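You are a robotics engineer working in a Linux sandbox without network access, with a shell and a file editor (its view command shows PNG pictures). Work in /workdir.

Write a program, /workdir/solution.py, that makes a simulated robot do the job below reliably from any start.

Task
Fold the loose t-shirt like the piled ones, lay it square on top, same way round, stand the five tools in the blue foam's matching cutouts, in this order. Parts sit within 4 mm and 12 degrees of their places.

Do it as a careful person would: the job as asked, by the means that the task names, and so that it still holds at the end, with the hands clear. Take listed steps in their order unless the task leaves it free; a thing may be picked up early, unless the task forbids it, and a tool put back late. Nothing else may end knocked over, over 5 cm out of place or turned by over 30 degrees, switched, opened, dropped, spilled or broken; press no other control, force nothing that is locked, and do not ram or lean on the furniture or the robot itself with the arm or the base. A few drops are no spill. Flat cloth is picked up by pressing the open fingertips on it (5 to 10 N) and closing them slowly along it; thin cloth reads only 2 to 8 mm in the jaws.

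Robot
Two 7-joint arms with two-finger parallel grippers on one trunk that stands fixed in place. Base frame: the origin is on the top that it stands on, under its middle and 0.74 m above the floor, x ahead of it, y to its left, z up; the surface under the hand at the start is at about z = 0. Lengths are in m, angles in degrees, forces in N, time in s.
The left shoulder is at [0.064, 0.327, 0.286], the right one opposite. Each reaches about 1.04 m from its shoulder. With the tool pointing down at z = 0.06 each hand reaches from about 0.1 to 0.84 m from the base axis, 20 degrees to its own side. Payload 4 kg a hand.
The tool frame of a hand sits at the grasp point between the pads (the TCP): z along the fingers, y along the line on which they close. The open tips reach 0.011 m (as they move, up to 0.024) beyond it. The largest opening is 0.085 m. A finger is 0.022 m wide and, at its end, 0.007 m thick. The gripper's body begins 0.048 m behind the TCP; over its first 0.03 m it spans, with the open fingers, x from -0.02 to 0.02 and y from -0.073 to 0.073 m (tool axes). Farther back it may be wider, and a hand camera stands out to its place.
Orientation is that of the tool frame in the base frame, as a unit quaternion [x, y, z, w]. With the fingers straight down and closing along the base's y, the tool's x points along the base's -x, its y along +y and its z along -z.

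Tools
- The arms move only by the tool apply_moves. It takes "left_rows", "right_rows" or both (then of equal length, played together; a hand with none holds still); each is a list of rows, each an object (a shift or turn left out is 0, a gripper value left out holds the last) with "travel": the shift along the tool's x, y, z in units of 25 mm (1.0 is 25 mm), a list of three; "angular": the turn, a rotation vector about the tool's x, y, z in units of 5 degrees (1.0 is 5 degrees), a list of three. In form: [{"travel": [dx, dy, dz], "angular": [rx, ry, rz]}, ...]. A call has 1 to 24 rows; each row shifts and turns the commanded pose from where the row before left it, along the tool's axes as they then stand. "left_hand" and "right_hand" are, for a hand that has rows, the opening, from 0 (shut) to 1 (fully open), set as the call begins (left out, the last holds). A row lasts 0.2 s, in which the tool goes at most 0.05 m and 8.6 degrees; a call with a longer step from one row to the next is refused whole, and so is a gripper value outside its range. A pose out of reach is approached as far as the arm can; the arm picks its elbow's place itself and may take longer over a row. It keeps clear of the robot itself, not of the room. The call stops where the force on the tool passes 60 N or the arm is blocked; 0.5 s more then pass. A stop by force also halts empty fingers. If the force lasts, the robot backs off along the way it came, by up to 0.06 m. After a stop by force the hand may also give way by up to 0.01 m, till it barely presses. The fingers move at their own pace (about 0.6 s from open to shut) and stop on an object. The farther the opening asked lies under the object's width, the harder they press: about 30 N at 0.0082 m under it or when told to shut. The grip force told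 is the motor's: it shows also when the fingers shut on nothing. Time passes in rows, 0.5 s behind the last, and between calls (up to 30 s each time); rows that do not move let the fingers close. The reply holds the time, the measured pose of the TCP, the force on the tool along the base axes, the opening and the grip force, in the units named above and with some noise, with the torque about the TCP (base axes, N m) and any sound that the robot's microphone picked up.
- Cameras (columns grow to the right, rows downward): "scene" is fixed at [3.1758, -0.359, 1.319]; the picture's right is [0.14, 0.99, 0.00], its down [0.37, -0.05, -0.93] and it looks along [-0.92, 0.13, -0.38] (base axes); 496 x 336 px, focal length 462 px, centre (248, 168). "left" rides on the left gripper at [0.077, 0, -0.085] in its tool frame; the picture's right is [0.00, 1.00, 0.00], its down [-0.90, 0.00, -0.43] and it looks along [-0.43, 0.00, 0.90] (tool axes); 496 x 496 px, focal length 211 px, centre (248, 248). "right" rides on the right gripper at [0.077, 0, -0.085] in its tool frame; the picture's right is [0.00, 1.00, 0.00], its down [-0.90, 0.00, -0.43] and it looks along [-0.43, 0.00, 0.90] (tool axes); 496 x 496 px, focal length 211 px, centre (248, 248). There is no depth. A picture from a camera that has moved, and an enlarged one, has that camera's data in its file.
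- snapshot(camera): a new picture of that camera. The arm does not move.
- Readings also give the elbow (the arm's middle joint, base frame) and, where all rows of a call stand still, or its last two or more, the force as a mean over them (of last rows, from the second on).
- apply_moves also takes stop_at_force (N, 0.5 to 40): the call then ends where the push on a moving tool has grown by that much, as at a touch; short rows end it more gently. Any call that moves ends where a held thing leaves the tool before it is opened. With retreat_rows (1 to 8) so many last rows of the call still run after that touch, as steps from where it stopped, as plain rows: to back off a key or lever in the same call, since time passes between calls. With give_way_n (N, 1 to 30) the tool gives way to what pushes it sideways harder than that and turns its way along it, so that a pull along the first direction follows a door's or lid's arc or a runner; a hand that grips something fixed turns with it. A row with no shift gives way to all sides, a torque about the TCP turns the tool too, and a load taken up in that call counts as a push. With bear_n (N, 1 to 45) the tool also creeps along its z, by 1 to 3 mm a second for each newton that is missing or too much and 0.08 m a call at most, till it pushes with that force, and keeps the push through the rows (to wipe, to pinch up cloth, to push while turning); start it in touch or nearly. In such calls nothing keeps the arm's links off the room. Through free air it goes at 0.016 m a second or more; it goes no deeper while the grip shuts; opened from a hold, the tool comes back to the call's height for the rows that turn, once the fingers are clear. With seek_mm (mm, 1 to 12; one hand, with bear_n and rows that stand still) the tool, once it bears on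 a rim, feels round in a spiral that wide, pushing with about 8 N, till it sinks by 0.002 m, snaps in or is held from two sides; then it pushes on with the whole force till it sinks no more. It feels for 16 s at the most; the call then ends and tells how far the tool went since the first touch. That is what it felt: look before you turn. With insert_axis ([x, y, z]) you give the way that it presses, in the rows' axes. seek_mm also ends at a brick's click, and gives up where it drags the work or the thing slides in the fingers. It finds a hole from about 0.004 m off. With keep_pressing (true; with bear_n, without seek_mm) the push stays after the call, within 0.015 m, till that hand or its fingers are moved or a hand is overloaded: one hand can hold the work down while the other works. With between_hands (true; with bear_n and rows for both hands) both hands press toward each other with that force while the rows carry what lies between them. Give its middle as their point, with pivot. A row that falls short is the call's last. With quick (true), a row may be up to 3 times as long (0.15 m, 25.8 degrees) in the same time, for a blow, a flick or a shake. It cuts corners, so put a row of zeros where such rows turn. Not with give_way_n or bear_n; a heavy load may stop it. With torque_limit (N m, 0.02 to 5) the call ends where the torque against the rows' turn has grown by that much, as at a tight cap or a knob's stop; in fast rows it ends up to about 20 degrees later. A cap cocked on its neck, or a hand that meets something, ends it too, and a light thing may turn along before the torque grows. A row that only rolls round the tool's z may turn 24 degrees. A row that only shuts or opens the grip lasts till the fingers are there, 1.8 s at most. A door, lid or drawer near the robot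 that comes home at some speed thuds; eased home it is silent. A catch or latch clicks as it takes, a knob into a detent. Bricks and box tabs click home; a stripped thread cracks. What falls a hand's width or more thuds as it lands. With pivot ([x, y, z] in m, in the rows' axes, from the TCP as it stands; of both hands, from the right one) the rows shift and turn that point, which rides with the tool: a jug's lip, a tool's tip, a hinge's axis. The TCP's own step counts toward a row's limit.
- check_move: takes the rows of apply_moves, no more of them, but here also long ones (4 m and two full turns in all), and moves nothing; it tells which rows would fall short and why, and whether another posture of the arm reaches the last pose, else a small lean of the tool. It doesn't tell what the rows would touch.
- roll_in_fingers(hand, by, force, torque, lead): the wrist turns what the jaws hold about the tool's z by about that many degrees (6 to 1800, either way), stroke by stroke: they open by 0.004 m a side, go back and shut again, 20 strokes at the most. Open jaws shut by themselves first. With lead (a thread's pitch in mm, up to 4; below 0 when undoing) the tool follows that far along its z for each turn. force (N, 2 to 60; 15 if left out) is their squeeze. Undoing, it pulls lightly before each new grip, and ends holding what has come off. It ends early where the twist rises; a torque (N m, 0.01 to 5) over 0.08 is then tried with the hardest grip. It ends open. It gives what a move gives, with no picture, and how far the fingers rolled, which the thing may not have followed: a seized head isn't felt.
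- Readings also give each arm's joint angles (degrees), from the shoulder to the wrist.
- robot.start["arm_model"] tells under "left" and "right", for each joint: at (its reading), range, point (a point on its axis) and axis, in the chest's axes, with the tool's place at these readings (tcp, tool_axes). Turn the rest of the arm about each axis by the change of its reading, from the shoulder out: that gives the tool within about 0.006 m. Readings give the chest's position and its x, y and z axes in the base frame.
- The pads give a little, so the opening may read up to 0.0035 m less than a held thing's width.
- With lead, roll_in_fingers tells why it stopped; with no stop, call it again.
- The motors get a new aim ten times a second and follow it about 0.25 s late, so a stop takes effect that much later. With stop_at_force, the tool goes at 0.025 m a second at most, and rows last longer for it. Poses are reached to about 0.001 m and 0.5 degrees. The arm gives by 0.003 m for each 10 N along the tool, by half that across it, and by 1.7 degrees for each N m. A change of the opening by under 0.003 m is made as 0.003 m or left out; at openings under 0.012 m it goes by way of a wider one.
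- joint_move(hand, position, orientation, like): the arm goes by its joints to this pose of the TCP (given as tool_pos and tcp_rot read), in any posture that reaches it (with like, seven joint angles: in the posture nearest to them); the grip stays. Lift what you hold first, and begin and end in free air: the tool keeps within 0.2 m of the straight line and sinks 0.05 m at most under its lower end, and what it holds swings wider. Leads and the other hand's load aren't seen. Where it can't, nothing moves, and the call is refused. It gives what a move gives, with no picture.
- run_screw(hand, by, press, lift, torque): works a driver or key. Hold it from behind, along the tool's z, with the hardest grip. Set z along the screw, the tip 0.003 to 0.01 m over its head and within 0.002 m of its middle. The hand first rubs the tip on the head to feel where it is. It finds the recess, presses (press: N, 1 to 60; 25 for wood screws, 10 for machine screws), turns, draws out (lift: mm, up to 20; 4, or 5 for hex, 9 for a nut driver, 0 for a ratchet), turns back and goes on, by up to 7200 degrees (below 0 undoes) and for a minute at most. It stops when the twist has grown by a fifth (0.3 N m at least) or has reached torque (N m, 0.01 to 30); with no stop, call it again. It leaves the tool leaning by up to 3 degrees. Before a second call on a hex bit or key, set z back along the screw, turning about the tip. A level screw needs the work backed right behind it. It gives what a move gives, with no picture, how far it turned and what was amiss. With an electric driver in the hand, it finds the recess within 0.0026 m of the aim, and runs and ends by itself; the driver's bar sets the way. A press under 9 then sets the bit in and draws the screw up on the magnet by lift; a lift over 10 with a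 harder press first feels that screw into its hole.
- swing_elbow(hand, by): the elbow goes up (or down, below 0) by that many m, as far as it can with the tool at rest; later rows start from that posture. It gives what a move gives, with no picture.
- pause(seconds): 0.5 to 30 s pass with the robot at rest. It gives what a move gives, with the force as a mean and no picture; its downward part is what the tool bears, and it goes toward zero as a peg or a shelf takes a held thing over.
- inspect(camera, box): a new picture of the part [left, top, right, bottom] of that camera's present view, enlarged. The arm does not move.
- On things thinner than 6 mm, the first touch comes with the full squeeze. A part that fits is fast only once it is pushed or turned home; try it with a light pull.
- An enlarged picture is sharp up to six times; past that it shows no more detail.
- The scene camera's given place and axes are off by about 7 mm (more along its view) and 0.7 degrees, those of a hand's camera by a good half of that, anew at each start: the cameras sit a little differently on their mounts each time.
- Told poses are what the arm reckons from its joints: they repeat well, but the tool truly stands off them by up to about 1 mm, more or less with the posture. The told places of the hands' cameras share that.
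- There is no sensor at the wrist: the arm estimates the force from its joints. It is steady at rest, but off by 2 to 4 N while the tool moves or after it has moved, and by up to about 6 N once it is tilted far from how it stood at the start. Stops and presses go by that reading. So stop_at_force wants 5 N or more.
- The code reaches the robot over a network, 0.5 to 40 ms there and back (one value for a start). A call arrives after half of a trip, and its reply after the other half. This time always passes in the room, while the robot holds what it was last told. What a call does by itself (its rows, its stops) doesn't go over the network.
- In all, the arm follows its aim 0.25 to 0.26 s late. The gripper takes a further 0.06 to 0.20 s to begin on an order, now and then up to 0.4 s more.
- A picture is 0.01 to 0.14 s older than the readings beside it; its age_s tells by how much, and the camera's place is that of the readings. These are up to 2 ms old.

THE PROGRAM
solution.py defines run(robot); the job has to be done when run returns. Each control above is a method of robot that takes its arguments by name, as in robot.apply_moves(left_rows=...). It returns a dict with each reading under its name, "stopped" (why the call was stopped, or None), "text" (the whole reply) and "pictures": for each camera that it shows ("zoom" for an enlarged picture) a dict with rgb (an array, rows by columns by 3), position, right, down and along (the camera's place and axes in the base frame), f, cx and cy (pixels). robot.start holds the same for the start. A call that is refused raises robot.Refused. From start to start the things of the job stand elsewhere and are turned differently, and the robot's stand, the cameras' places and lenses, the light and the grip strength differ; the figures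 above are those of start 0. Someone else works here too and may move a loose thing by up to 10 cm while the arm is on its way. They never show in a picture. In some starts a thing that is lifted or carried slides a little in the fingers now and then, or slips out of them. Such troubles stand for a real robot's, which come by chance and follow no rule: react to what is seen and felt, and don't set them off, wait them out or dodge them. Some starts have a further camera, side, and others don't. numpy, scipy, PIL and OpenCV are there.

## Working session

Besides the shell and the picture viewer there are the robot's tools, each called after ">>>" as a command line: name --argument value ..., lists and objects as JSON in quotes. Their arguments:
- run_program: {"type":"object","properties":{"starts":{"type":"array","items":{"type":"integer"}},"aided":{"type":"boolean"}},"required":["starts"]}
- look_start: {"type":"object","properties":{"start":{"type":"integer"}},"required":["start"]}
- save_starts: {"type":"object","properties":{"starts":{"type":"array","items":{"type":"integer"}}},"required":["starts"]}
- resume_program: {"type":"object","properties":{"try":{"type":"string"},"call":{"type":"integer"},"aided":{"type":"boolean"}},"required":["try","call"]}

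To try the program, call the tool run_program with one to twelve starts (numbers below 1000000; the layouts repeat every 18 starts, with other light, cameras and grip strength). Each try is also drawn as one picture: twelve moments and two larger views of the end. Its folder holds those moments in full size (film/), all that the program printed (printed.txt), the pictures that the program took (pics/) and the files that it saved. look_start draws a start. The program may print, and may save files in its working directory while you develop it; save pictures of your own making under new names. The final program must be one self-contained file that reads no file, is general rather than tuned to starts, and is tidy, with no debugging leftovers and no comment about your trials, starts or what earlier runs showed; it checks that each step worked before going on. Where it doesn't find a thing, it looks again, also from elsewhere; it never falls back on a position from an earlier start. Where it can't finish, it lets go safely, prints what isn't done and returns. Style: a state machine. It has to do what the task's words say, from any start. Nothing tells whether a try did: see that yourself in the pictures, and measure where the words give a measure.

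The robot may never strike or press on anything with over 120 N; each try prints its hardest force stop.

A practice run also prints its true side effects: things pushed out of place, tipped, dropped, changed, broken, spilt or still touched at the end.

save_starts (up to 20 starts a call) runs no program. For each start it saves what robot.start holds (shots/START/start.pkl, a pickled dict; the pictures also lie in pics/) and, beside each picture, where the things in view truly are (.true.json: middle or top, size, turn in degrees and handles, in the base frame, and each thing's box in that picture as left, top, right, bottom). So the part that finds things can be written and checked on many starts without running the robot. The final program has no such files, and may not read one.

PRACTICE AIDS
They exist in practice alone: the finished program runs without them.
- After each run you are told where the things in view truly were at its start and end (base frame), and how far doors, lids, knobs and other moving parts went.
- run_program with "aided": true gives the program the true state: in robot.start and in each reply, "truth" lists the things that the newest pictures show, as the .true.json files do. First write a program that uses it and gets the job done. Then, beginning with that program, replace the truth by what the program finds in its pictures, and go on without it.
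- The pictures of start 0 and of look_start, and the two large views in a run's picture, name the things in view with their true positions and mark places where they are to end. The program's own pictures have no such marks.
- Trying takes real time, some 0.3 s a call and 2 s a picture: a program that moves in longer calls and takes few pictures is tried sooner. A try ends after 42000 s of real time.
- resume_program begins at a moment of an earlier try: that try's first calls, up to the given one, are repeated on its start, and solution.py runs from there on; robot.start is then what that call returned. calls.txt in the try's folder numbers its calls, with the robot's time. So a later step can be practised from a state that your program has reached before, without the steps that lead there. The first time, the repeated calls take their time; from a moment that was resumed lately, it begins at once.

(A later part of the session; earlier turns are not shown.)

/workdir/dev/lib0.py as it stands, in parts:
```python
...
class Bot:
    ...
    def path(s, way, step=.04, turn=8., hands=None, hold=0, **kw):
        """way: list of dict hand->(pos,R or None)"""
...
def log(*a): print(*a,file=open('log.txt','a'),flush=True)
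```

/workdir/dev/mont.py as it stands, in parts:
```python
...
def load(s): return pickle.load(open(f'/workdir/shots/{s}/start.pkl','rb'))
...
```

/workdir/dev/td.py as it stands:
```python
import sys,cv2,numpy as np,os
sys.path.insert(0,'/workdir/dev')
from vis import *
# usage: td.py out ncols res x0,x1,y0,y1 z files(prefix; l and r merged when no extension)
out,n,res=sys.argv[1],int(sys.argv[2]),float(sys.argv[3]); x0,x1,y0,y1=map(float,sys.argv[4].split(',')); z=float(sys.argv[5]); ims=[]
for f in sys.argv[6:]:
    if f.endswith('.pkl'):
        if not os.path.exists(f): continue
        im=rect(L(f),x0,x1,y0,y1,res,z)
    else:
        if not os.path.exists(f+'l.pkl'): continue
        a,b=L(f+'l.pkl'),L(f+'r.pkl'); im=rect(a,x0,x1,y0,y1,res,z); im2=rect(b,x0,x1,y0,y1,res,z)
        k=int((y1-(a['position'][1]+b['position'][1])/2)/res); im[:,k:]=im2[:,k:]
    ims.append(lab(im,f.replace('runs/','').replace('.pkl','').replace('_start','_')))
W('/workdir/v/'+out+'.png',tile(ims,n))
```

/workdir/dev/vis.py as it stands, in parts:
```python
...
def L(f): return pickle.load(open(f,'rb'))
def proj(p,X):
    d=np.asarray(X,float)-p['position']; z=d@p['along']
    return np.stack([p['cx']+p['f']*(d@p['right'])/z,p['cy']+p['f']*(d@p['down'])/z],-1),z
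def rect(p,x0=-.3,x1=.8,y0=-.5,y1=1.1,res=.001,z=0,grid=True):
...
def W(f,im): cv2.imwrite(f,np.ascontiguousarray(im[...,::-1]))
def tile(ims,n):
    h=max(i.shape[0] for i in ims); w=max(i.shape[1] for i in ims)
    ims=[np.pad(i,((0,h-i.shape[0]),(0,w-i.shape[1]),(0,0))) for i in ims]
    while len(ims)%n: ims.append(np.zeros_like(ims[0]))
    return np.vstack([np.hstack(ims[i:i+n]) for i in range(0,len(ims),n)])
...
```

View /workdir/v/c.png

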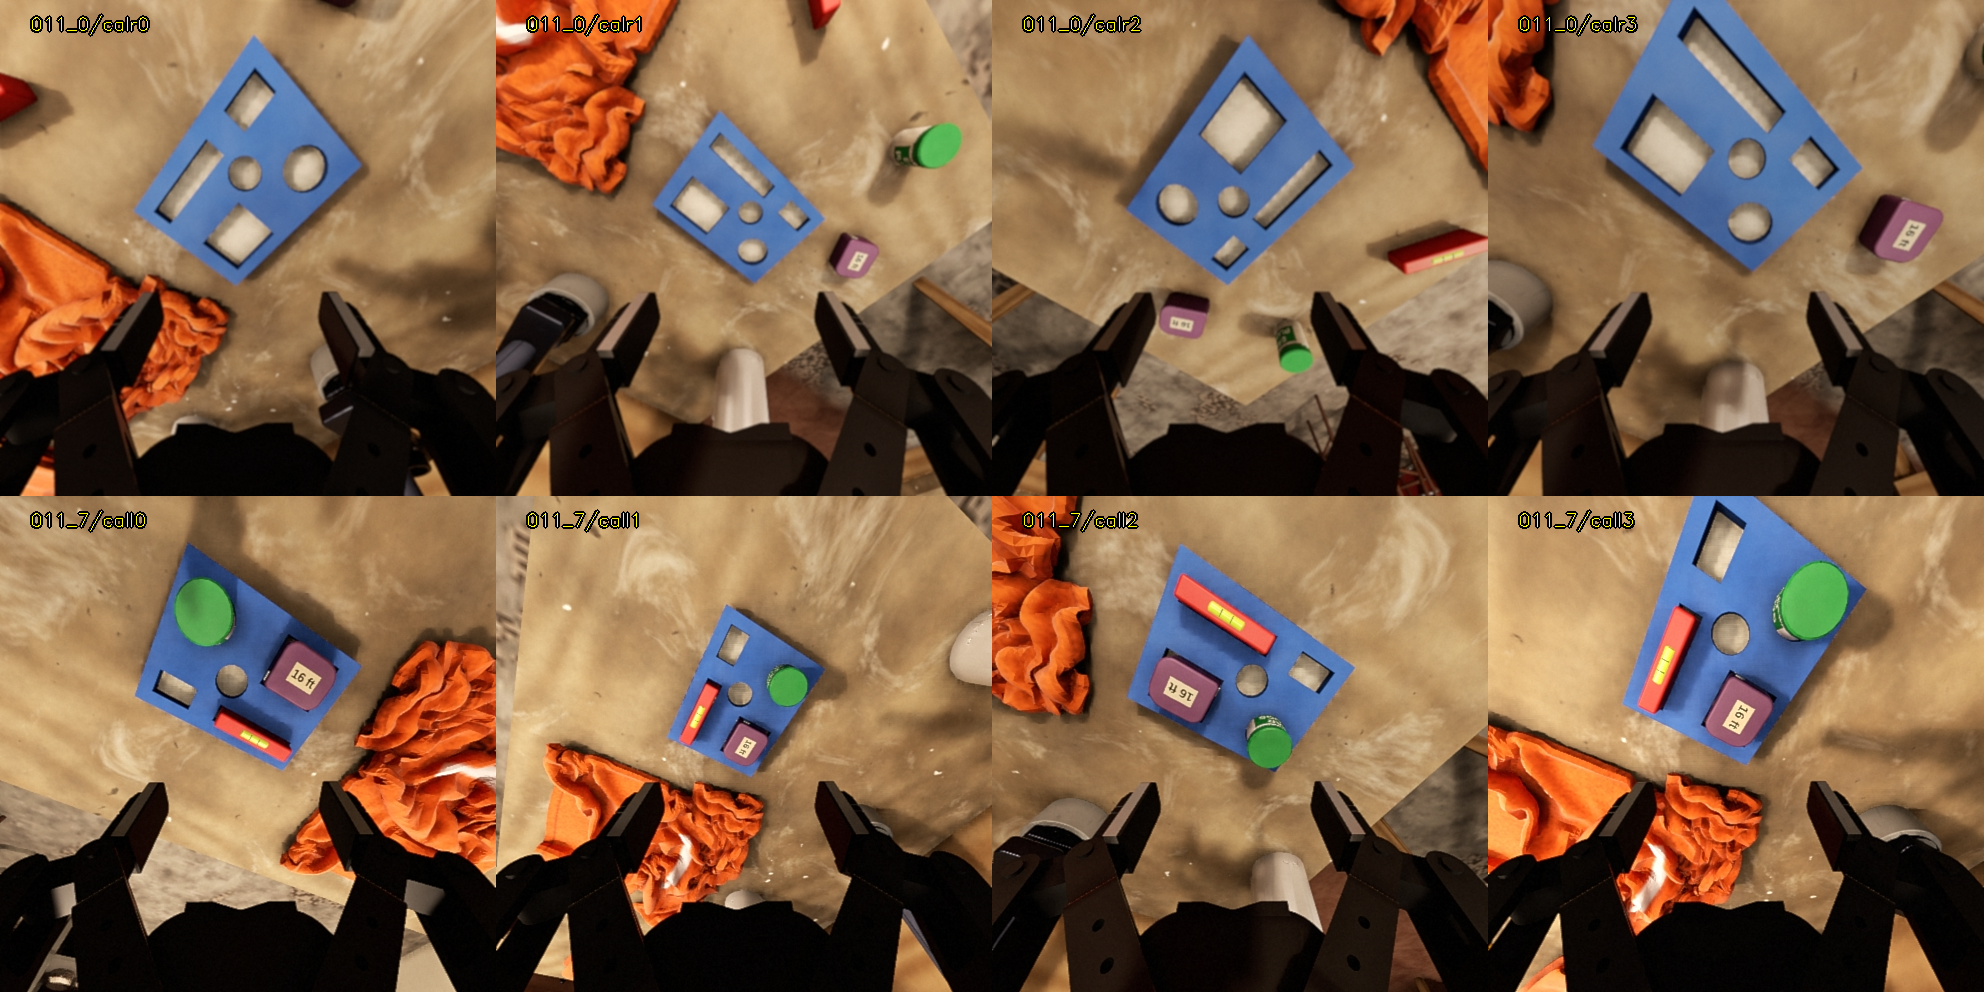

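```bash
cd /workdir; python3 - <<'E'
import json,glob,pickle,numpy as np
for s in range(18):
    T={}
    for f in glob.glob(f'shots/{s}/pics/*.true.json'):
        d=json.load(open(f)); d=d if isinstance(d,list) else d.get('things',d)
        for t in d:
            if t['name'].startswith('folded') and t['centre'][2]<.02: continue
            T[t['name']]=t
    g=lambda n:(tuple(np.round(T[n]['centre'][:2],3).tolist())+(int(T[n].get('yaw',0)),)) if n in T else None
    print(s,'pile',g('folded crew t-shirt'),'pad',g('lockout padlock'),'pen',g('penlight'),'hemL',T['crew t-shirt']['own_corners'][1][:2],'| lev',g('pocket level'),'tape',g('pocket tape'),'jar',g('earplug jar'))
p=pickle.load(open('runs/011_start0/jar0_zoom.pkl','rb')); print({k:(v if k!='rgb' else v.shape) for k,v in p.items()})
p=pickle.load(open('runs/011_start0/jar0_above.pkl','rb')); print({k:(v if k!='rgb' else v.shape) for k,v in p.items()})
E
ls runs/013_start14/pics | head -8; python3 dev/td.py a 5 0.0016 0.15,0.65,-0.03,0.62 0.005 runs/013_start{0,1,3,4,43,9,187,7,13,14}/s0
```

```text
0 pile None pad (0.523, 0.572, -47) pen (0.568, 0.453, -56) hemL [0.534, 0.462] | lev (0.533, 0.0, -116) tape (0.372, -0.279, -153) jar (0.512, -0.211, -73)
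1 pile (0.184, 0.75, 107) pad (0.52, 0.694, 84) pen (0.449, 0.565, -87) hemL [0.508, 0.447] | lev (0.53, -0.127, 63) tape (0.437, -0.173, -29) jar (0.517, 0.015, 106)
2 pile None pad (0.531, 0.742, 140) pen (0.559, 0.681, -115) hemL [0.536, 0.457] | lev (0.526, -0.241, 159) tape (0.505, -0.123, -89) jar (0.432, 0.041, -61)
3 pile (0.252, 0.723, 97) pad (0.526, 0.75, 37) pen (0.553, 0.56, -159) hemL [0.519, 0.462] | lev (0.491, -0.251, -78) tape (0.441, -0.139, -144) jar (0.505, -0.003, -124)
4 pile (0.25, 0.735, 78) pad (0.549, 0.55, -110) pen (0.516, 0.757, -87) hemL [0.55, 0.432] | lev (0.471, -0.103, 10) tape (0.521, 0.01, 177) jar (0.51, -0.178, -92)
5 pile (0.194, 0.744, 90) pad (0.512, 0.694, 173) pen (0.485, 0.744, 33) hemL [0.534, 0.462] | lev (0.535, -0.142, -92) tape (0.434, -0.096, 10) jar (0.509, 0.046, 165)
6 pile (0.254, 0.752, 85) pad (0.527, 0.767, 115) pen (0.503, 0.633, 178) hemL [0.529, 0.464] | lev (0.507, -0.106, -113) tape (0.472, -0.236, -17) jar (0.503, 0.014, 85)
7 pile None pad (0.491, 0.652, -177) pen (0.526, 0.58, -131) hemL [0.504, 0.461] | lev (0.538, -0.21, 75) tape (0.445, -0.213, 85) jar (0.428, -0.117, 90)
8 pile None pad (0.536, 0.744, 67) pen (0.535, 0.644, 132) hemL [0.509, 0.447] | lev (0.502, 0.041, -17) tape (0.494, -0.192, 167) jar (0.502, -0.027, 12)
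9 pile None pad (0.437, 0.489, -10) pen (0.566, 0.612, -45) hemL [0.564, 0.44] | lev (0.556, -0.048, 32) tape (0.436, 0.02, 53) jar (0.466, -0.135, -81)
10 pile (0.253, 0.724, 94) pad (0.515, 0.567, -92) pen (0.533, 0.641, -175) hemL [0.534, 0.462] | lev (0.489, 0.001, -153) tape (0.397, -0.273, 151) jar (0.517, -0.093, 143)
11 pile (0.301, 0.759, 96) pad (0.549, 0.599, 113) pen (0.548, 0.783, 36) hemL [0.548, 0.467] | lev (0.506, -0.135, -53) tape (0.448, -0.255, 42) jar (0.452, 0.014, 139)
12 pile (0.237, 0.742, 95) pad (0.538, 0.781, -79) pen (0.541, 0.595, -167) hemL [0.534, 0.462] | lev (0.519, -0.001, 126) tape (0.464, -0.256, -128) jar (0.525, -0.104, -5)
13 pile None pad (0.478, 0.505, 67) pen (0.552, 0.534, 32) hemL [0.534, 0.462] | lev (0.463, -0.017, 82) tape (0.434, -0.145, -72) jar (0.526, -0.016, -36)
14 pile (0.275, 0.765, 101) pad (0.547, 0.753, -163) pen (0.574, 0.635, 110) hemL [0.552, 0.461] | lev (0.33, -0.29, 54) tape (0.507, -0.203, 142) jar (0.443, -0.061, -67)
15 pile None pad (0.56, 0.813, -114) pen (0.461, 0.478, 6) hemL [0.534, 0.462] | lev (0.511, -0.125, 100) tape (0.433, -0.186, 179) jar (0.478, 0.037, 25)
16 pile (0.284, 0.709, 90) pad (0.528, 0.726, -74) pen (0.546, 0.612, -75) hemL [0.554, 0.461] | lev (0.543, -0.119, -142) tape (0.448, -0.221, -55) jar (0.455, -0.073, 69)
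17 pile (0.237, 0.734, 91) pad (0.463, 0.497, 55) pen (0.547, 0.591, 157) hemL [0.534, 0.462] | lev (0.544, -0.154, 110) tape (0.461, -0.163, -81) jar (0.468, 0.031, -89)
{'position': array([ 0.5889, -0.2114,  0.246 ]), 'right': array([-2.9e-03, -1.0e+00, -5.0e-04]), 'down': array([-0.9015,  0.0025,  0.4329]), 'along': array([-0.4328,  0.0017, -0.9015]), 'f': 746.2, 'cx': 251.5, 'cy': 329.5, 'age_s': 0.022, 'rgb': (496, 496, 3)}
{'position': array([ 0.5889, -0.2115,  0.2458]), 'right': array([-2.6e-03, -1.0e+00, -4.0e-04]), 'down': array([-0.901 ,  0.0021,  0.4339]), 'along': array([-0.4339,  0.0015, -0.901 ]), 'f': 210.6, 'cx': 248.0, 'cy': 248.0, 'age_s': 0.025, 'rgb': (496, 496, 3)}
000_left.json
000_left.png
000_right.json
000_right.png
000_scene.json
000_scene.png
005_left.json
005_left.png
```

View /workdir/v/a.png

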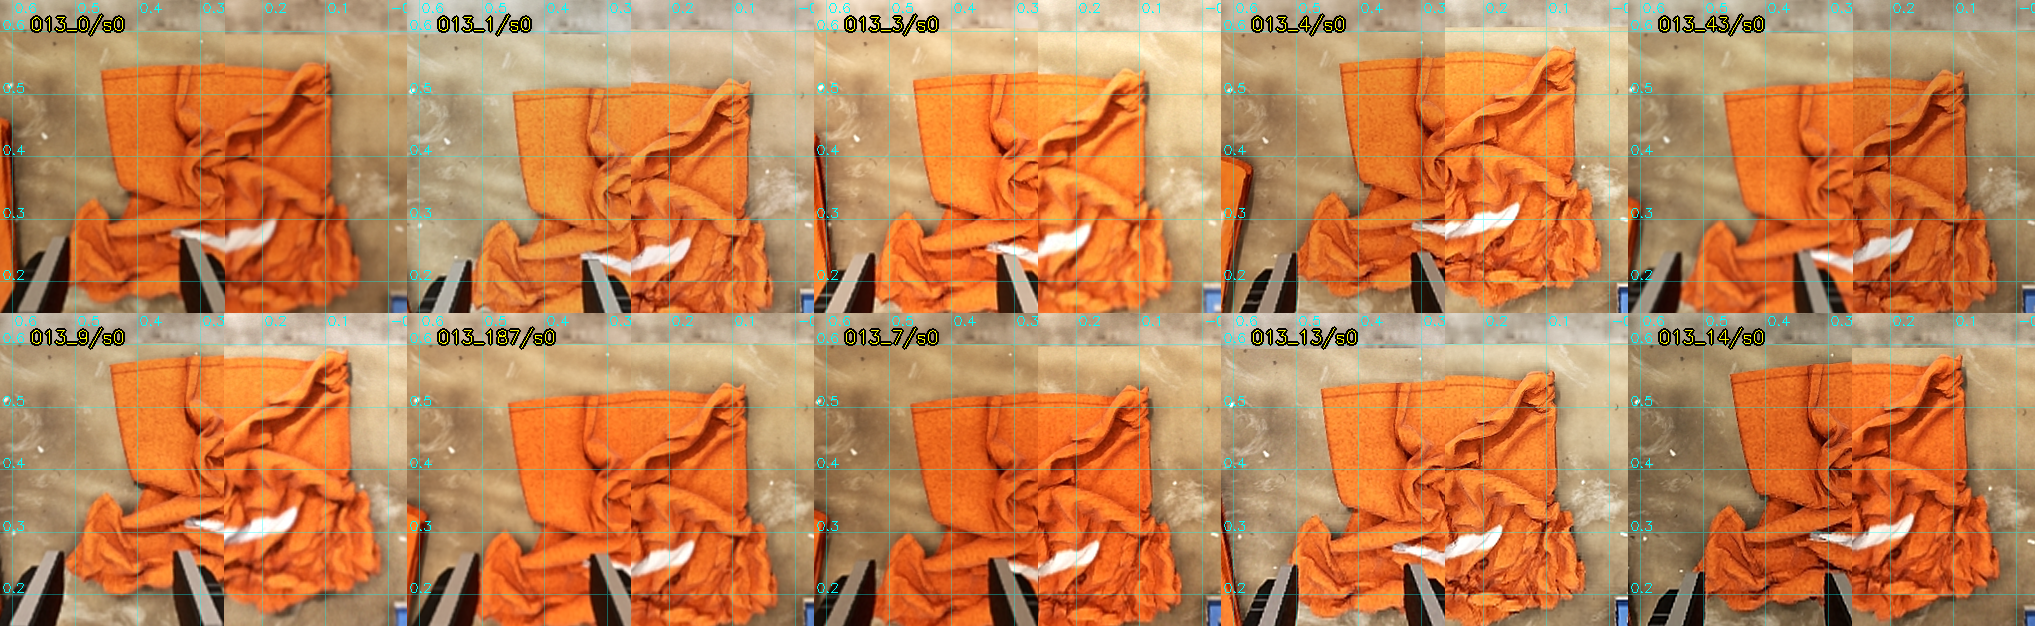

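```bash
mkdir -p /workdir/fin; cd /workdir; python3 - <<'E'
import sys; sys.path.insert(0,'dev')
from vis import *
ims=[];ms=[]
for s in (0,1,3,7,13,14):
    p=L(f'runs/011_start{s}/calr0.pkl'); im=rect(p,.225,.395,-.215,.005,.0007,.022,False); ims.append(im)
    f=im.astype(np.float32); d=f[...,2]-f[...,0]
    ms.append(np.repeat(np.clip(d*255/np.percentile(d,70),0,255).astype(np.uint8)[...,None],3,-1))
    print(s,np.median(im[d>np.percentile(d,60)],0),np.median(np.asarray(p['rgb'])[:250].reshape(-1,3),0))
W('v/a.png',tile(ims+ms,6))
E
```

```text
0 [ 87. 125. 181.] [176. 139. 104.]
1 [102. 153. 214.] [191. 165. 140.]
3 [125. 174. 232.] [221. 187. 149.]
7 [105. 152. 225.] [204. 166. 127.]
13 [103. 160. 227.] [192. 170. 144.]
14 [ 85. 134. 207.] [174. 146. 115.]
```

View /workdir/v/a.png

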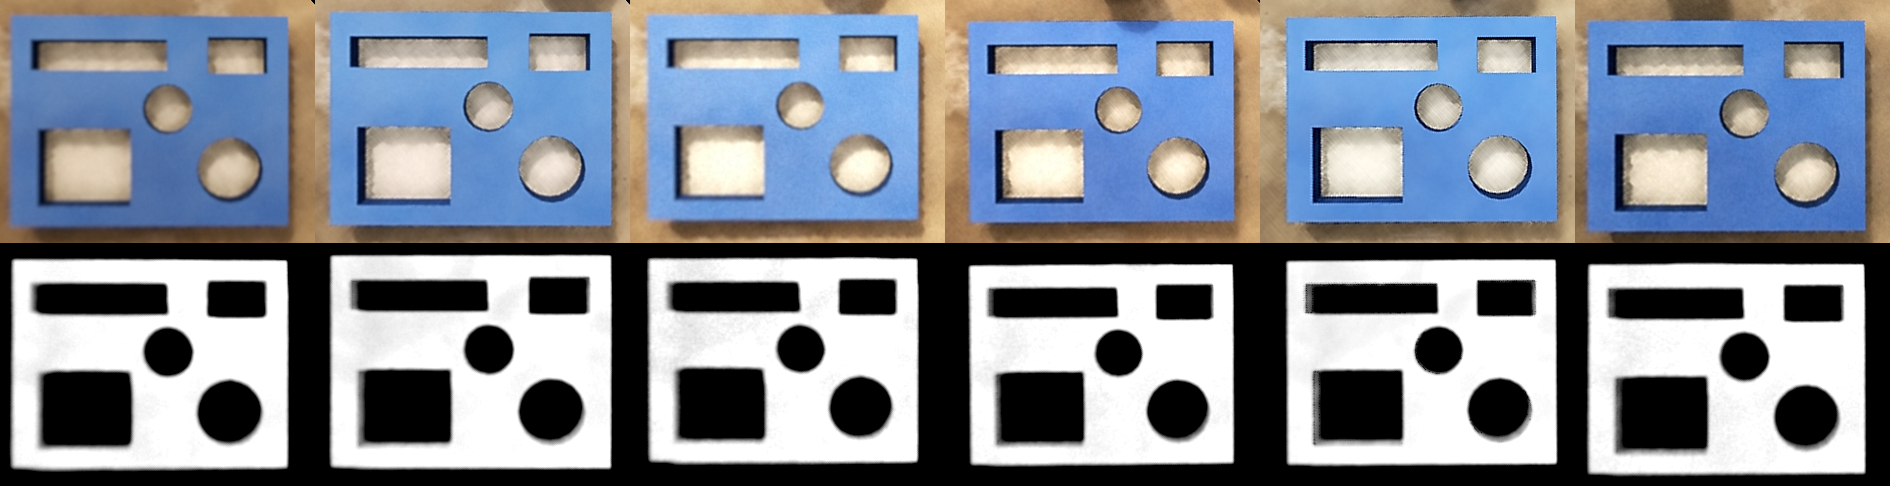

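```bash
cd /workdir; python3 - <<'E'
import sys,json,glob; sys.path.insert(0,'dev')
from vis import *
ims=[]
for s in (0,3,13,14):
    for n in ('level','tape','jar','penlight','padlock'):
        try: p=L(f'runs/011_start{s}/{n}0_zoom.pkl'); ims.append(cv2.resize(np.asarray(p['rgb']),(330,330),interpolation=cv2.INTER_AREA))
        except Exception as e: ims.append(np.zeros((330,330,3),np.uint8))
W('v/a.png',tile(ims,5))
ims=[]
for s in (1,13):
    for n in ('level','tape','jar','penlight','padlock'):
        p=L(f'runs/011_start{s}/{n}0_open.pkl'); ims.append(cv2.resize(np.asarray(p['rgb']),(400,400),interpolation=cv2.INTER_AREA))
W('v/b.png',tile(ims,5))
print(json.load(open('runs/011_start0/jar0_above.json'))['truth'])
E
```

```text
[{'name': 'crew t-shirt', 'centre': [0.321, 0.264, 0.014], 'corners': [[0.201, 0.527, 0.009], [0.205, 0.045, 0.006], [0.555, 0.094, 0.021], [0.534, 0.462, 0.002]], 'top_z': 0.057, 'own_corners': [[0.545, 0.089, 0.002], [0.534, 0.462, 0.002], [0.201, 0.527, 0.009], [0.228, 0.046, 0.002]], 'lies_open': 0.43, 'neck': [0.18, 0.267, 0.002]}, {'name': 'earplug jar', 'centre': [0.512, -0.211, 0.029], 'size': [0.044, 0.044, 0.057], 'yaw': -73.0, 'tilt': 0, 'foot_top_z': [0.0, 0.057]}, {'name': 'pocket tape', 'centre': [0.278, -0.06, 0.025], 'size': [0.06, 0.05, 0.034], 'yaw': -90.0, 'tilt': 0, 'foot_top_z': [0.008, 0.042]}, {'name': 'pocket level', 'centre': [0.355, -0.069, 0.025], 'size': [0.09, 0.018, 0.034], 'yaw': -90.0, 'tilt': 0, 'foot_top_z': [0.008, 0.042]}, {'name': 'lockout padlock', 'centre': [0.523, 0.572, 0.038], 'size': [0.038, 0.022, 0.076], 'yaw': -47.0, 'tilt': 0, 'foot_top_z': [0.0, 0.076]}, {'name': 'penlight', 'centre': [0.568, 0.453, 0.036], 'size': [0.031, 0.031, 0.072], 'yaw': -56.0, 'tilt': 0, 'foot_top_z': [0.0, 0.072]},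 {'name': 'tool foam', 'centre': [0.31, -0.105, 0.011], 'size': [0.19, 0.144, 0.022], 'yaw': 90.0, 'tilt': 0, 'foot_top_z': [0.0, 0.022]}]
```

View /workdir/v/a.png

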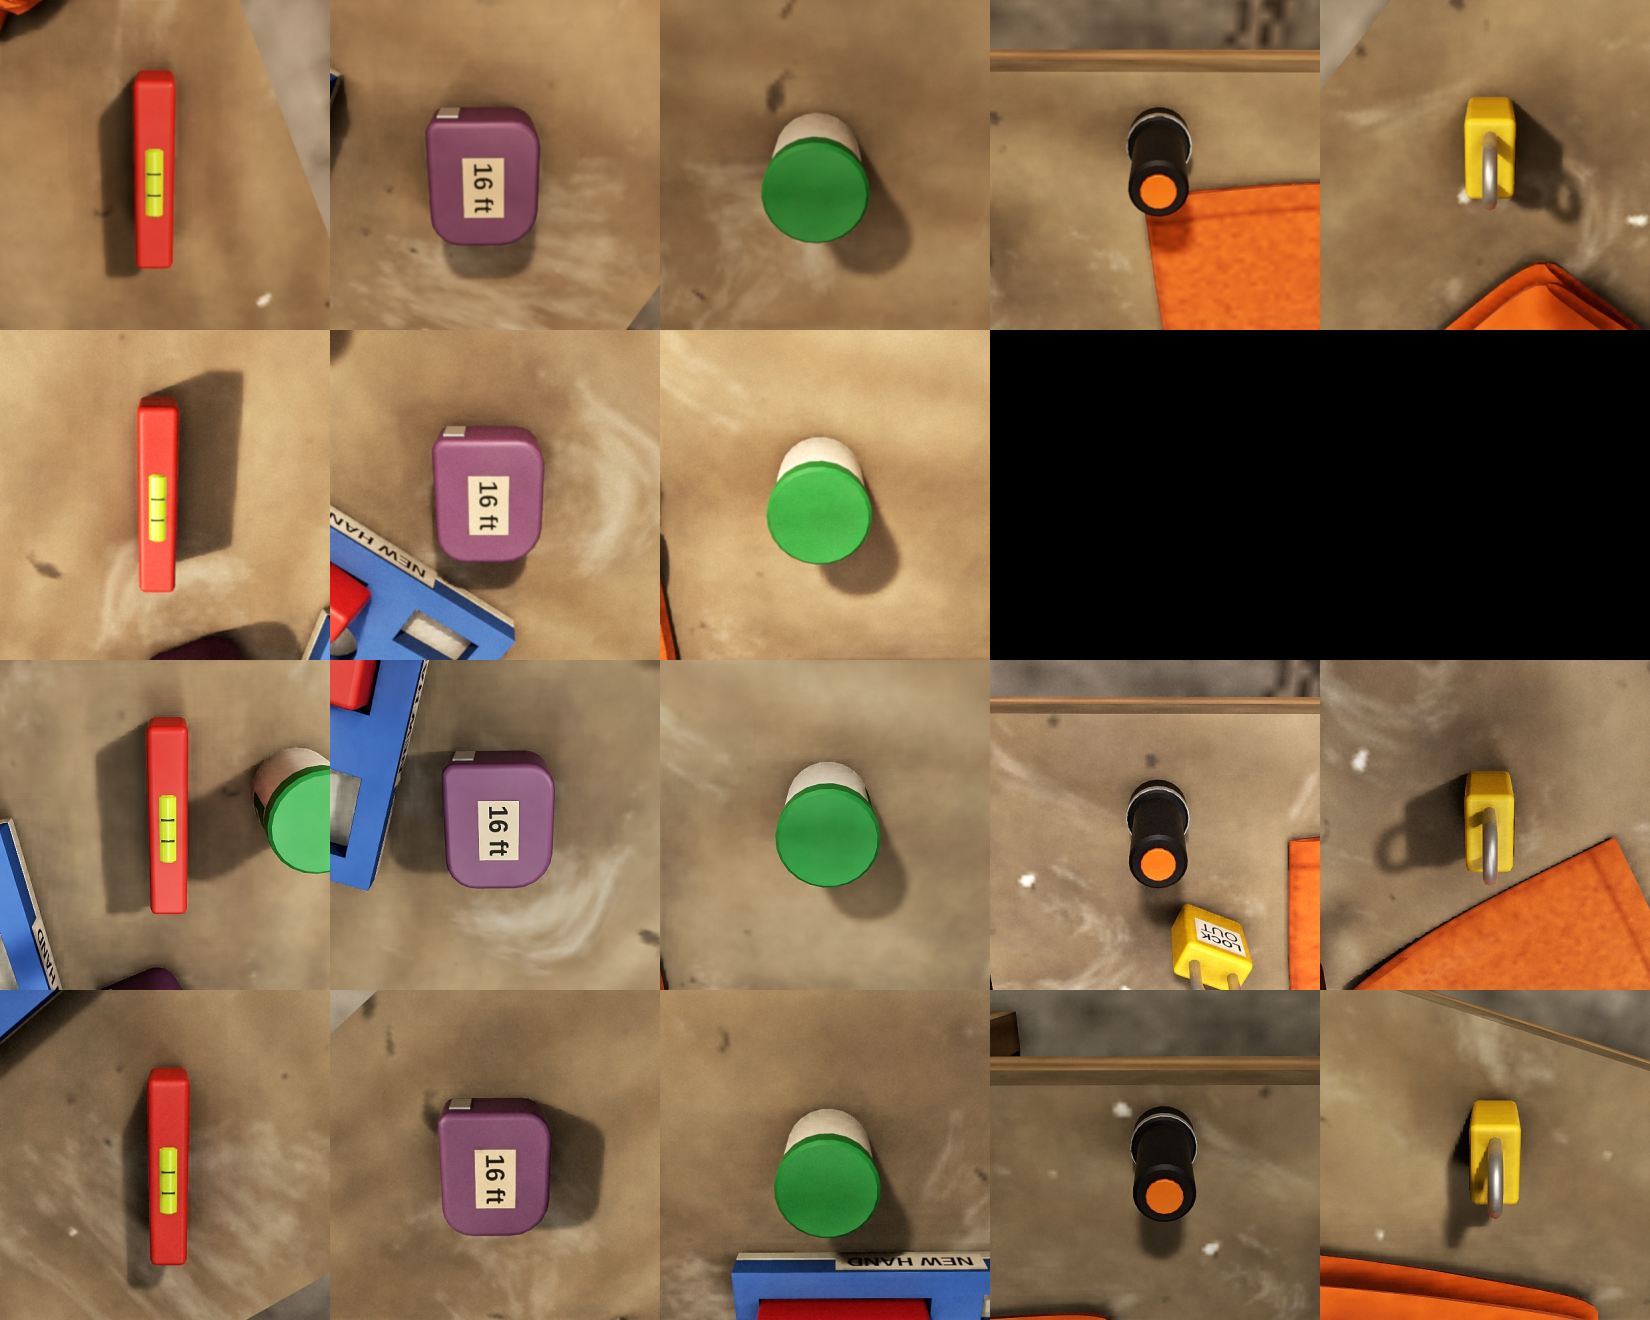

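View /workdir/v/b.png

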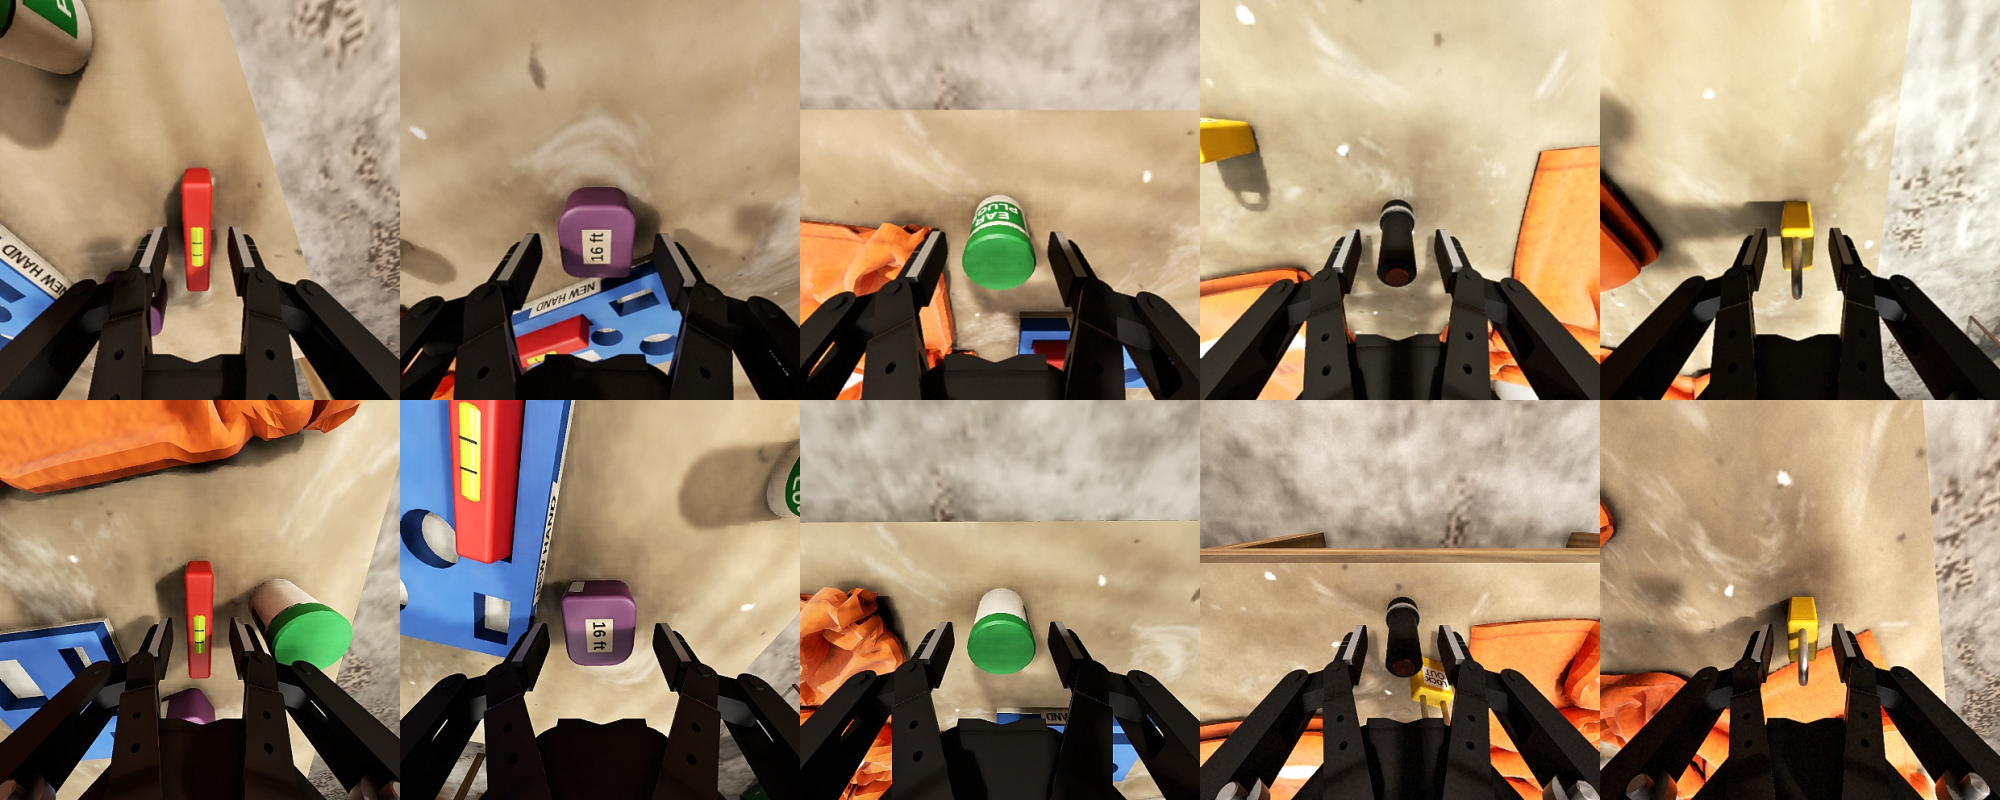

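```bash
cd /workdir; cat > /tmp/c.py <<'E'
import sys,json,glob,os; sys.path.insert(0,'dev')
from vis import *
np.set_printoptions(precision=2,suppress=True,linewidth=150)
def ab(c): c=np.asarray(c,float)+8; return np.stack([np.log(c[...,0]/c[...,1]),np.log(c[...,2]/c[...,1])],-1)
PT={'pocket level':[(.03,0,.034),(-.03,0,.034)],'pocket tape':[(0,.017,.034),(0,-.017,.034)],'earplug jar':[(0,0,.057)],'lockout padlock':[(.012,.007,.044),(-.012,-.007,.044)],'penlight':[(0,0,.04)],'tool foam':[(0,-.05,.022),(.085,0,.022)],'folded crew t-shirt':[(0,0,.039)],'crew t-shirt':[(0,0,.03)]}
S={}
fs=glob.glob('runs/013*/i[lr].pkl')+glob.glob('runs/011*/sv[lr].pkl')+glob.glob('runs/011*/*above.pkl')+glob.glob('runs/012*/i[lr].pkl')
for f in fs:
    if not os.path.exists(f[:-3]+'json'): continue
    p=L(f); T=json.load(open(f[:-3]+'json'))['truth']; im=cv2.blur(np.asarray(p['rgb']).astype(np.float32),(3,3))
    r=rect(p,.15,.58,-.38,.98,.005,0,False).reshape(-1,3).astype(float); r=r[r.min(1)>40]; q=ab(r); k=(abs(q[:,0]-.15)<.2)&(abs(q[:,1]+.22)<.25)
    t=np.median(r[k],0); S.setdefault('table',[]).append(np.r_[ab(t),t.max()])
    q=ab(r[k])-ab(t)
    for o in T:
        y=np.radians(o.get('yaw',0))
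        for d in PT.get(o['name'],[]):
            X=np.array([o['centre'][0]+d[0]*np.cos(y)-d[1]*np.sin(y),o['centre'][1]+d[0]*np.sin(y)+d[1]*np.cos(y),d[2]]); uv,_=proj(p,X)
            if not(10<uv[0]<486 and 10<uv[1]<280) or o.get('foot_top_z',[0])[0]>.002 and 'fold' not in o['name']: continue
            w=im[int(uv[1])-3:int(uv[1])+4,int(uv[0])-3:int(uv[0])+4].reshape(-1,3); c=w[np.argmax(np.linalg.norm(ab(w)-ab(t),axis=1))] if o['name']!='penlight' else w[np.argmin(w.max(1))]
            S.setdefault(o['name'],[]).append(np.r_[ab(c)-ab(t),c.max()/t.max()])
for k,v in S.items(): print(k,len(v),*np.percentile(v,[2,10,50,90,98],axis=0).T)
E
python3 /tmp/c.py
```

```text
table 81 [0.08 0.11 0.17 0.21 0.23] [-0.37 -0.34 -0.29 -0.21 -0.2 ] [140. 160. 192. 216. 224.]
earplug jar 41 [-1.07 -0.97 -0.76 -0.53 -0.46] [-0.52 -0.49 -0.26 -0.13 -0.1 ] [0.8  0.89 1.06 1.12 1.15]
pocket tape 68 [0.14 0.18 0.23 0.31 0.43] [0.41 0.44 0.5  0.55 0.58] [0.51 0.75 0.91 0.97 1.02]
pocket level 66 [0.48 0.52 0.64 1.4  1.5 ] [-0.25 -0.12  0.1   0.15  0.17] [0.52 0.58 1.17 1.32 1.35]
tool foam 66 [-0.61 -0.58 -0.48 -0.17  1.81] [0.29 0.41 0.54 0.71 0.8 ] [0.44 0.63 1.03 1.14 1.15]
lockout padlock 70 [-0.13 -0.1   0.05  0.18  0.38] [-2.18 -1.76 -0.97 -0.48 -0.26] [0.7  0.79 1.02 1.36 1.47]
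penlight 31 [0.   0.02 0.1  0.31 0.38] [-0.22 -0.2   0.03  0.12  0.15] [0.06 0.1  0.18 0.52 0.72]
folded crew t-shirt 46 [0.45 0.5  0.56 0.67 0.69] [-0.94 -0.93 -0.85 -0.81 -0.77] [1.13 1.18 1.26 1.4  1.42]
crew t-shirt 16 [0.54 0.57 0.9  1.48 1.61] [-1.14 -1.07 -0.83 -0.71 -0.67] [0.62 0.64 0.92 1.25 1.3 ]
```

```bash
cd /workdir; for s in 13 14 7; do grep SHIRT runs/013_start$s/log.txt | tail -2; done; python3 - <<'E'
import json
for s in (13,14):
    print([t for t in json.load(open(f'/workdir/runs/013_start{s}/pb0.json'))['truth'] if 'shirt' in t['name']])
E
cat runs/013_start14/pics/005_left.json; echo; cat runs/013_start14/calls.txt | sed -n '1,6p;60,66p' | cut -c1-200; cat dev/fake.py dev/mk.py
```

```text
SHIRT {'centre': [0.425, 0.472, 0.052], 'corners': [[0.289, 0.611, 0.052], [0.319, 0.295, 0.052], [0.574, 0.344, 0.063], [0.551, 0.661, 0.047]], 'top_z': 0.089, 'own_corners': [[0.357, 0.607, 0.041], [0.439, 0.639, 0.041], [0.346, 0.526, 0.04], [0.333, 0.428, 0.061]], 'lies_open': 0.27, 'neck': [0.428, 0.646, 0.045]}
SHIRT {'centre': [0.193, 0.716, 0.052], 'corners': [[-0.009, 0.821, 0.046], [0.069, 0.566, 0.052], [0.381, 0.627, 0.051], [0.305, 0.878, 0.06]], 'top_z': 0.086, 'own_corners': [[0.066, 0.632, 0.041], [0.025, 0.71, 0.041], [0.147, 0.631, 0.04], [0.247, 0.629, 0.061]], 'lies_open': 0.28, 'neck': [0.019, 0.7, 0.046]}
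SHIRT {'centre': [0.437, 0.445, 0.051], 'corners': [[0.286, 0.626, 0.047], [0.31, 0.29, 0.06], [0.597, 0.326, 0.063], [0.551, 0.625, 0.04]], 'top_z': 0.091, 'own_corners': [[0.379, 0.617, 0.041], [0.466, 0.594, 0.041], [0.41, 0.451, 0.04], [0.497, 0.495, 0.049]], 'lies_open': 0.28, 'neck': [0.409, 0.608, 0.047]}
SHIRT {'centre': [0.29, 0.775, 0.051], 'corners': [[0.1, 0.872, 0.04], [0.125, 0.606, 0.046], [0.457, 0.663, 0.059], [0.395, 0.946, 0.06]], 'top_z': 0.091, 'own_corners': [[0.125, 0.7, 0.041], [0.139, 0.789, 0.041], [0.287, 0.747, 0.04], [0.235, 0.829, 0.049]], 'lies_open': 0.28, 'neck': [0.13, 0.732, 0.047]}
SHIRT {'centre': [0.449, 0.451, 0.05], 'corners': [[0.296, 0.618, 0.058], [0.329, 0.285, 0.058], [0.635, 0.329, 0.03], [0.558, 0.621, 0.041]], 'top_z': 0.078, 'own_corners': [[0.48, 0.582, 0.044], [0.55, 0.61, 0.041], [0.482, 0.436, 0.04], [0.451, 0.481, 0.059]], 'lies_open': 0.29, 'neck': [0.405, 0.616, 0.044]}
SHIRT {'centre': [0.2, 0.754, 0.05], 'corners': [[-0.008, 0.663, 0.058], [0.317, 0.585, 0.058], [0.377, 0.888, 0.026], [0.075, 0.913, 0.041]], 'top_z': 0.077, 'own_corners': [[0.087, 0.826, 0.044], [0.082, 0.902, 0.041], [0.225, 0.78, 0.04], [0.172, 0.765, 0.059]], 'lies_open': 0.29, 'neck': [0.03, 0.767, 0.044]}
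[{'name': 'crew t-shirt', 'centre': [0.425, 0.472, 0.052], 'corners': [[0.289, 0.611, 0.052], [0.319, 0.295, 0.052], [0.574, 0.344, 0.063], [0.551, 0.661, 0.047]], 'top_z': 0.089, 'own_corners': [[0.357, 0.607, 0.041], [0.439, 0.639, 0.041], [0.346, 0.526, 0.04], [0.333, 0.428, 0.061]], 'lies_open': 0.27, 'neck': [0.428, 0.646, 0.045]}, {'name': 'folded crew t-shirt', 'centre': [0.43, 0.471, 0.029], 'size': [0.286, 0.372, 0.02], 'yaw': 3.0, 'tilt': 0, 'foot_top_z': [0.02, 0.039]}, {'name': 'folded crew t-shirt', 'centre': [0.433, 0.481, 0.009], 'size': [0.286, 0.372, 0.02], 'yaw': 2.0, 'tilt': 0, 'foot_top_z': [-0.004, 0.022]}]
[{'name': 'crew t-shirt', 'centre': [0.437, 0.445, 0.051], 'corners': [[0.286, 0.626, 0.047], [0.31, 0.29, 0.06], [0.597, 0.326, 0.063], [0.551, 0.625, 0.04]], 'top_z': 0.091, 'own_corners': [[0.379, 0.617, 0.041], [0.466, 0.594, 0.041], [0.41, 0.451, 0.04], [0.497, 0.495, 0.049]], 'lies_open': 0.28, 'neck': [0.409, 0.608, 0.047]}, {'name': 'folded crew t-shirt', 'centre': [0.426, 0.466, 0.029], 'size': [0.286, 0.372, 0.02], 'yaw': 4.0, 'tilt': 0, 'foot_top_z': [0.02, 0.039]}, {'name': 'folded crew t-shirt', 'centre': [0.428, 0.477, 0.009], 'size': [0.286, 0.372, 0.02], 'yaw': 3.0, 'tilt': 0, 'foot_top_z': [-0.004, 0.022]}]
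{"position": [0.4875, 0.5887, 0.4088], "right": [0.5032, -0.8642, -0.0038], "down": [-0.7802, -0.4561, 0.4282], "along": [-0.3717, -0.2125, -0.9038], "f": 210.6, "cx": 248.0, "cy": 248.0, "age_s": 0.047}
1 8.2 s joint_move
2 15.9 s joint_move
3 15.9 s snapshot
4 16.0 s snapshot
5 18.3 s apply_moves
6 18.4 s snapshot
60 114.8 s apply_moves
61 117.5 s apply_moves
62 117.5 s snapshot
63 117.6 s snapshot
64 117.6 s inspect
65 128.3 s joint_move
66 138.9 s joint_move
"""kinematic stand-in for dry runs: min-norm IK, prints joint-limit and clearance problems"""
import sys,pickle,json,glob,numpy as np,importlib.util,os
from scipy.spatial.transform import Rotation as Rot
sys.path.insert(0,'/workdir/dev')
import lib0
def segd(a,b,c,d):
    s=np.linspace(0,1,12)[:,None]; P=a+(b-a)*s; Q=c+(d-c)*s
    return np.linalg.norm(P[:,None]-Q[None],axis=2).min()
class Fake:
    class Refused(Exception): pass
    def __init__(s,n):
        s.start=pickle.load(open(f'/workdir/shots/{n}/start.pkl','rb')); T={}
        for f in glob.glob(f'/workdir/shots/{n}/pics/*.true.json'):
            for t in json.load(open(f))['things']: T[t['name']]=t
        s.truth=list(T.values()); s.start['truth']=s.truth
        s.arm={h:lib0.Arm(m) for h,m in s.start['arm_model'].items()}; s.q={h:np.array(s.start[h+'_joint angles']) for h in s.arm}
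        s.p={h:s.arm[h].fk(s.q[h])[:2] for h in s.arm}; s.t=0; s.g={'left':.085,'right':.085}; s.n=0
    def rep(s,**k):
        s.n+=1; r={'t':round(s.t,1),'stopped':None,'text':'t:','truth':s.truth,'pictures':{**s.start['pictures'],'zoom':s.start['pictures']['left']}}
        for h in s.arm:
            r.update({h+'_tool_pos':s.p[h][0].tolist(),h+'_tcp_rot':Rot.from_matrix(s.p[h][1]).as_quat().tolist(),h+'_contact_force':[0,0,0],h+'_ft_torque':[0,0,0],h+'_finger_gap':s.g[h],h+'_gripper_force':0,h+'_joint angles':s.q[h].tolist()})
        return r
    def snapshot(s,**k): return s.rep()
    inspect=pause=snapshot
    def joint_move(s,hand,position,orientation,like=None):
        R=Rot.from_quat(orientation).as_matrix(); s.q[hand],e=s.arm[hand].ik(np.array(position),R,like); s.p[hand]=(np.array(position),R); s.t+=6; return s.rep()
    def caps(s,h):
        c,R,P,X=s.arm[h].fk(s.q[h]); z=R[:,2]; x=R[:,0]; y=R[:,1]
        return {'col':(P[1]*[1,1,0],P[1],.048),'up':(P[1],P[3],.048),'fore':(P[3],P[5],.045),'wr':(P[5],c-.13*z,.045),'body':(c-.075*z-.035*y,c-.075*z+.035*y,.035),'fing':(c-.05*z,c+.015*z,.015),'cam':(c+.07*x-.11*z-.035*y,c+.07*x-.11*z+.035*y,.022)}
    def apply_moves(s,**k):
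        n=max(len(k.get(h+'_rows') or []) for h in s.arm); assert n<=24; msg={}
        for i in range(n):
            for h in s.arm:
                if k.get(h+'_rows'):
                    r=k[h+'_rows'][i]; tr=np.array(r.get('travel',[0,0,0]))*.025; an=np.array(r.get('angular',[0,0,0]))*5
                    lim=3 if k.get('quick') else 1
                    assert np.linalg.norm(tr)<=.05*lim and np.linalg.norm(an)<=8.6*lim,(tr,an)
                    if k.get('stop_at_force') and i>3: continue
                    p,R=s.p[h]; s.p[h]=(p+R@tr,R@Rot.from_rotvec(an,degrees=True).as_matrix())
                    q0=s.q[h].copy(); q0[2]*=.9
                    s.q[h],e=s.arm[h].ik(*s.p[h],q0,False)
                    if e>.002: msg[h+' ik']=(round(e,3),s.p[h][0].round(2),s.q[h].round())
                    if abs(s.q[h]-q0).max()>25: msg[h+' jump']=(s.p[h][0].round(2),q0.round(),s.q[h].round())
            C={h:s.caps(h) for h in s.arm}; mast=(np.array([-.03,0,0]),np.array([-.06,0,.85]),.03)
            pairs=[(a+'L-'+c+'R',C['left'][a],C['right'][c]) for a in C['left'] for c in C['right']]+[(a+h[0]+'-mast',C[h][a],mast) for h in C for a in C[h]]+[(a+h[0]+'-own',C[h][a],C[h][o]) for h in C for a in('wr','body','cam') for o in ('col','up')]
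            for nm,a,c in pairs:
                d=segd(a[0],a[1],c[0],c[1])-a[2]-c[2]
                if d<.03 and d<msg.get(nm,1): msg[nm]=round(d,3)
        for h in s.arm:
            if k.get(h+'_hand') is not None: s.g[h]=max(.004,.085*k[h+'_hand'])
        s.t+=.2*n+.5
        if msg: print('   !!',s.n+1,msg)
        return s.rep()
if __name__=='__main__':
    os.makedirs('/tmp/dry',exist_ok=True); os.chdir('/tmp/dry')
    sp=importlib.util.spec_from_file_location('sol','/workdir/solution.py'); m=importlib.util.module_from_spec(sp); sp.loader.exec_module(m)
    for n in sys.argv[1:]:
        f=Fake(int(n))
        if hasattr(m,'dry'): m.dry(f)
        m.run(f)
import sys,pickle,glob,numpy as np
K={}
for f in glob.glob('/workdir/shots/*/start.pkl'):
    d=pickle.load(open(f,'rb')); K[tuple(float(x) for x in np.round(d['left_tool_pos'],3))]=int(f.split('/')[-2])
open('/workdir/solution.py','w').write(''.join(open('/workdir/dev/'+f).read()+'\n' for f in sys.argv[1:])+'KEYS='+repr(K)+'\n')
```

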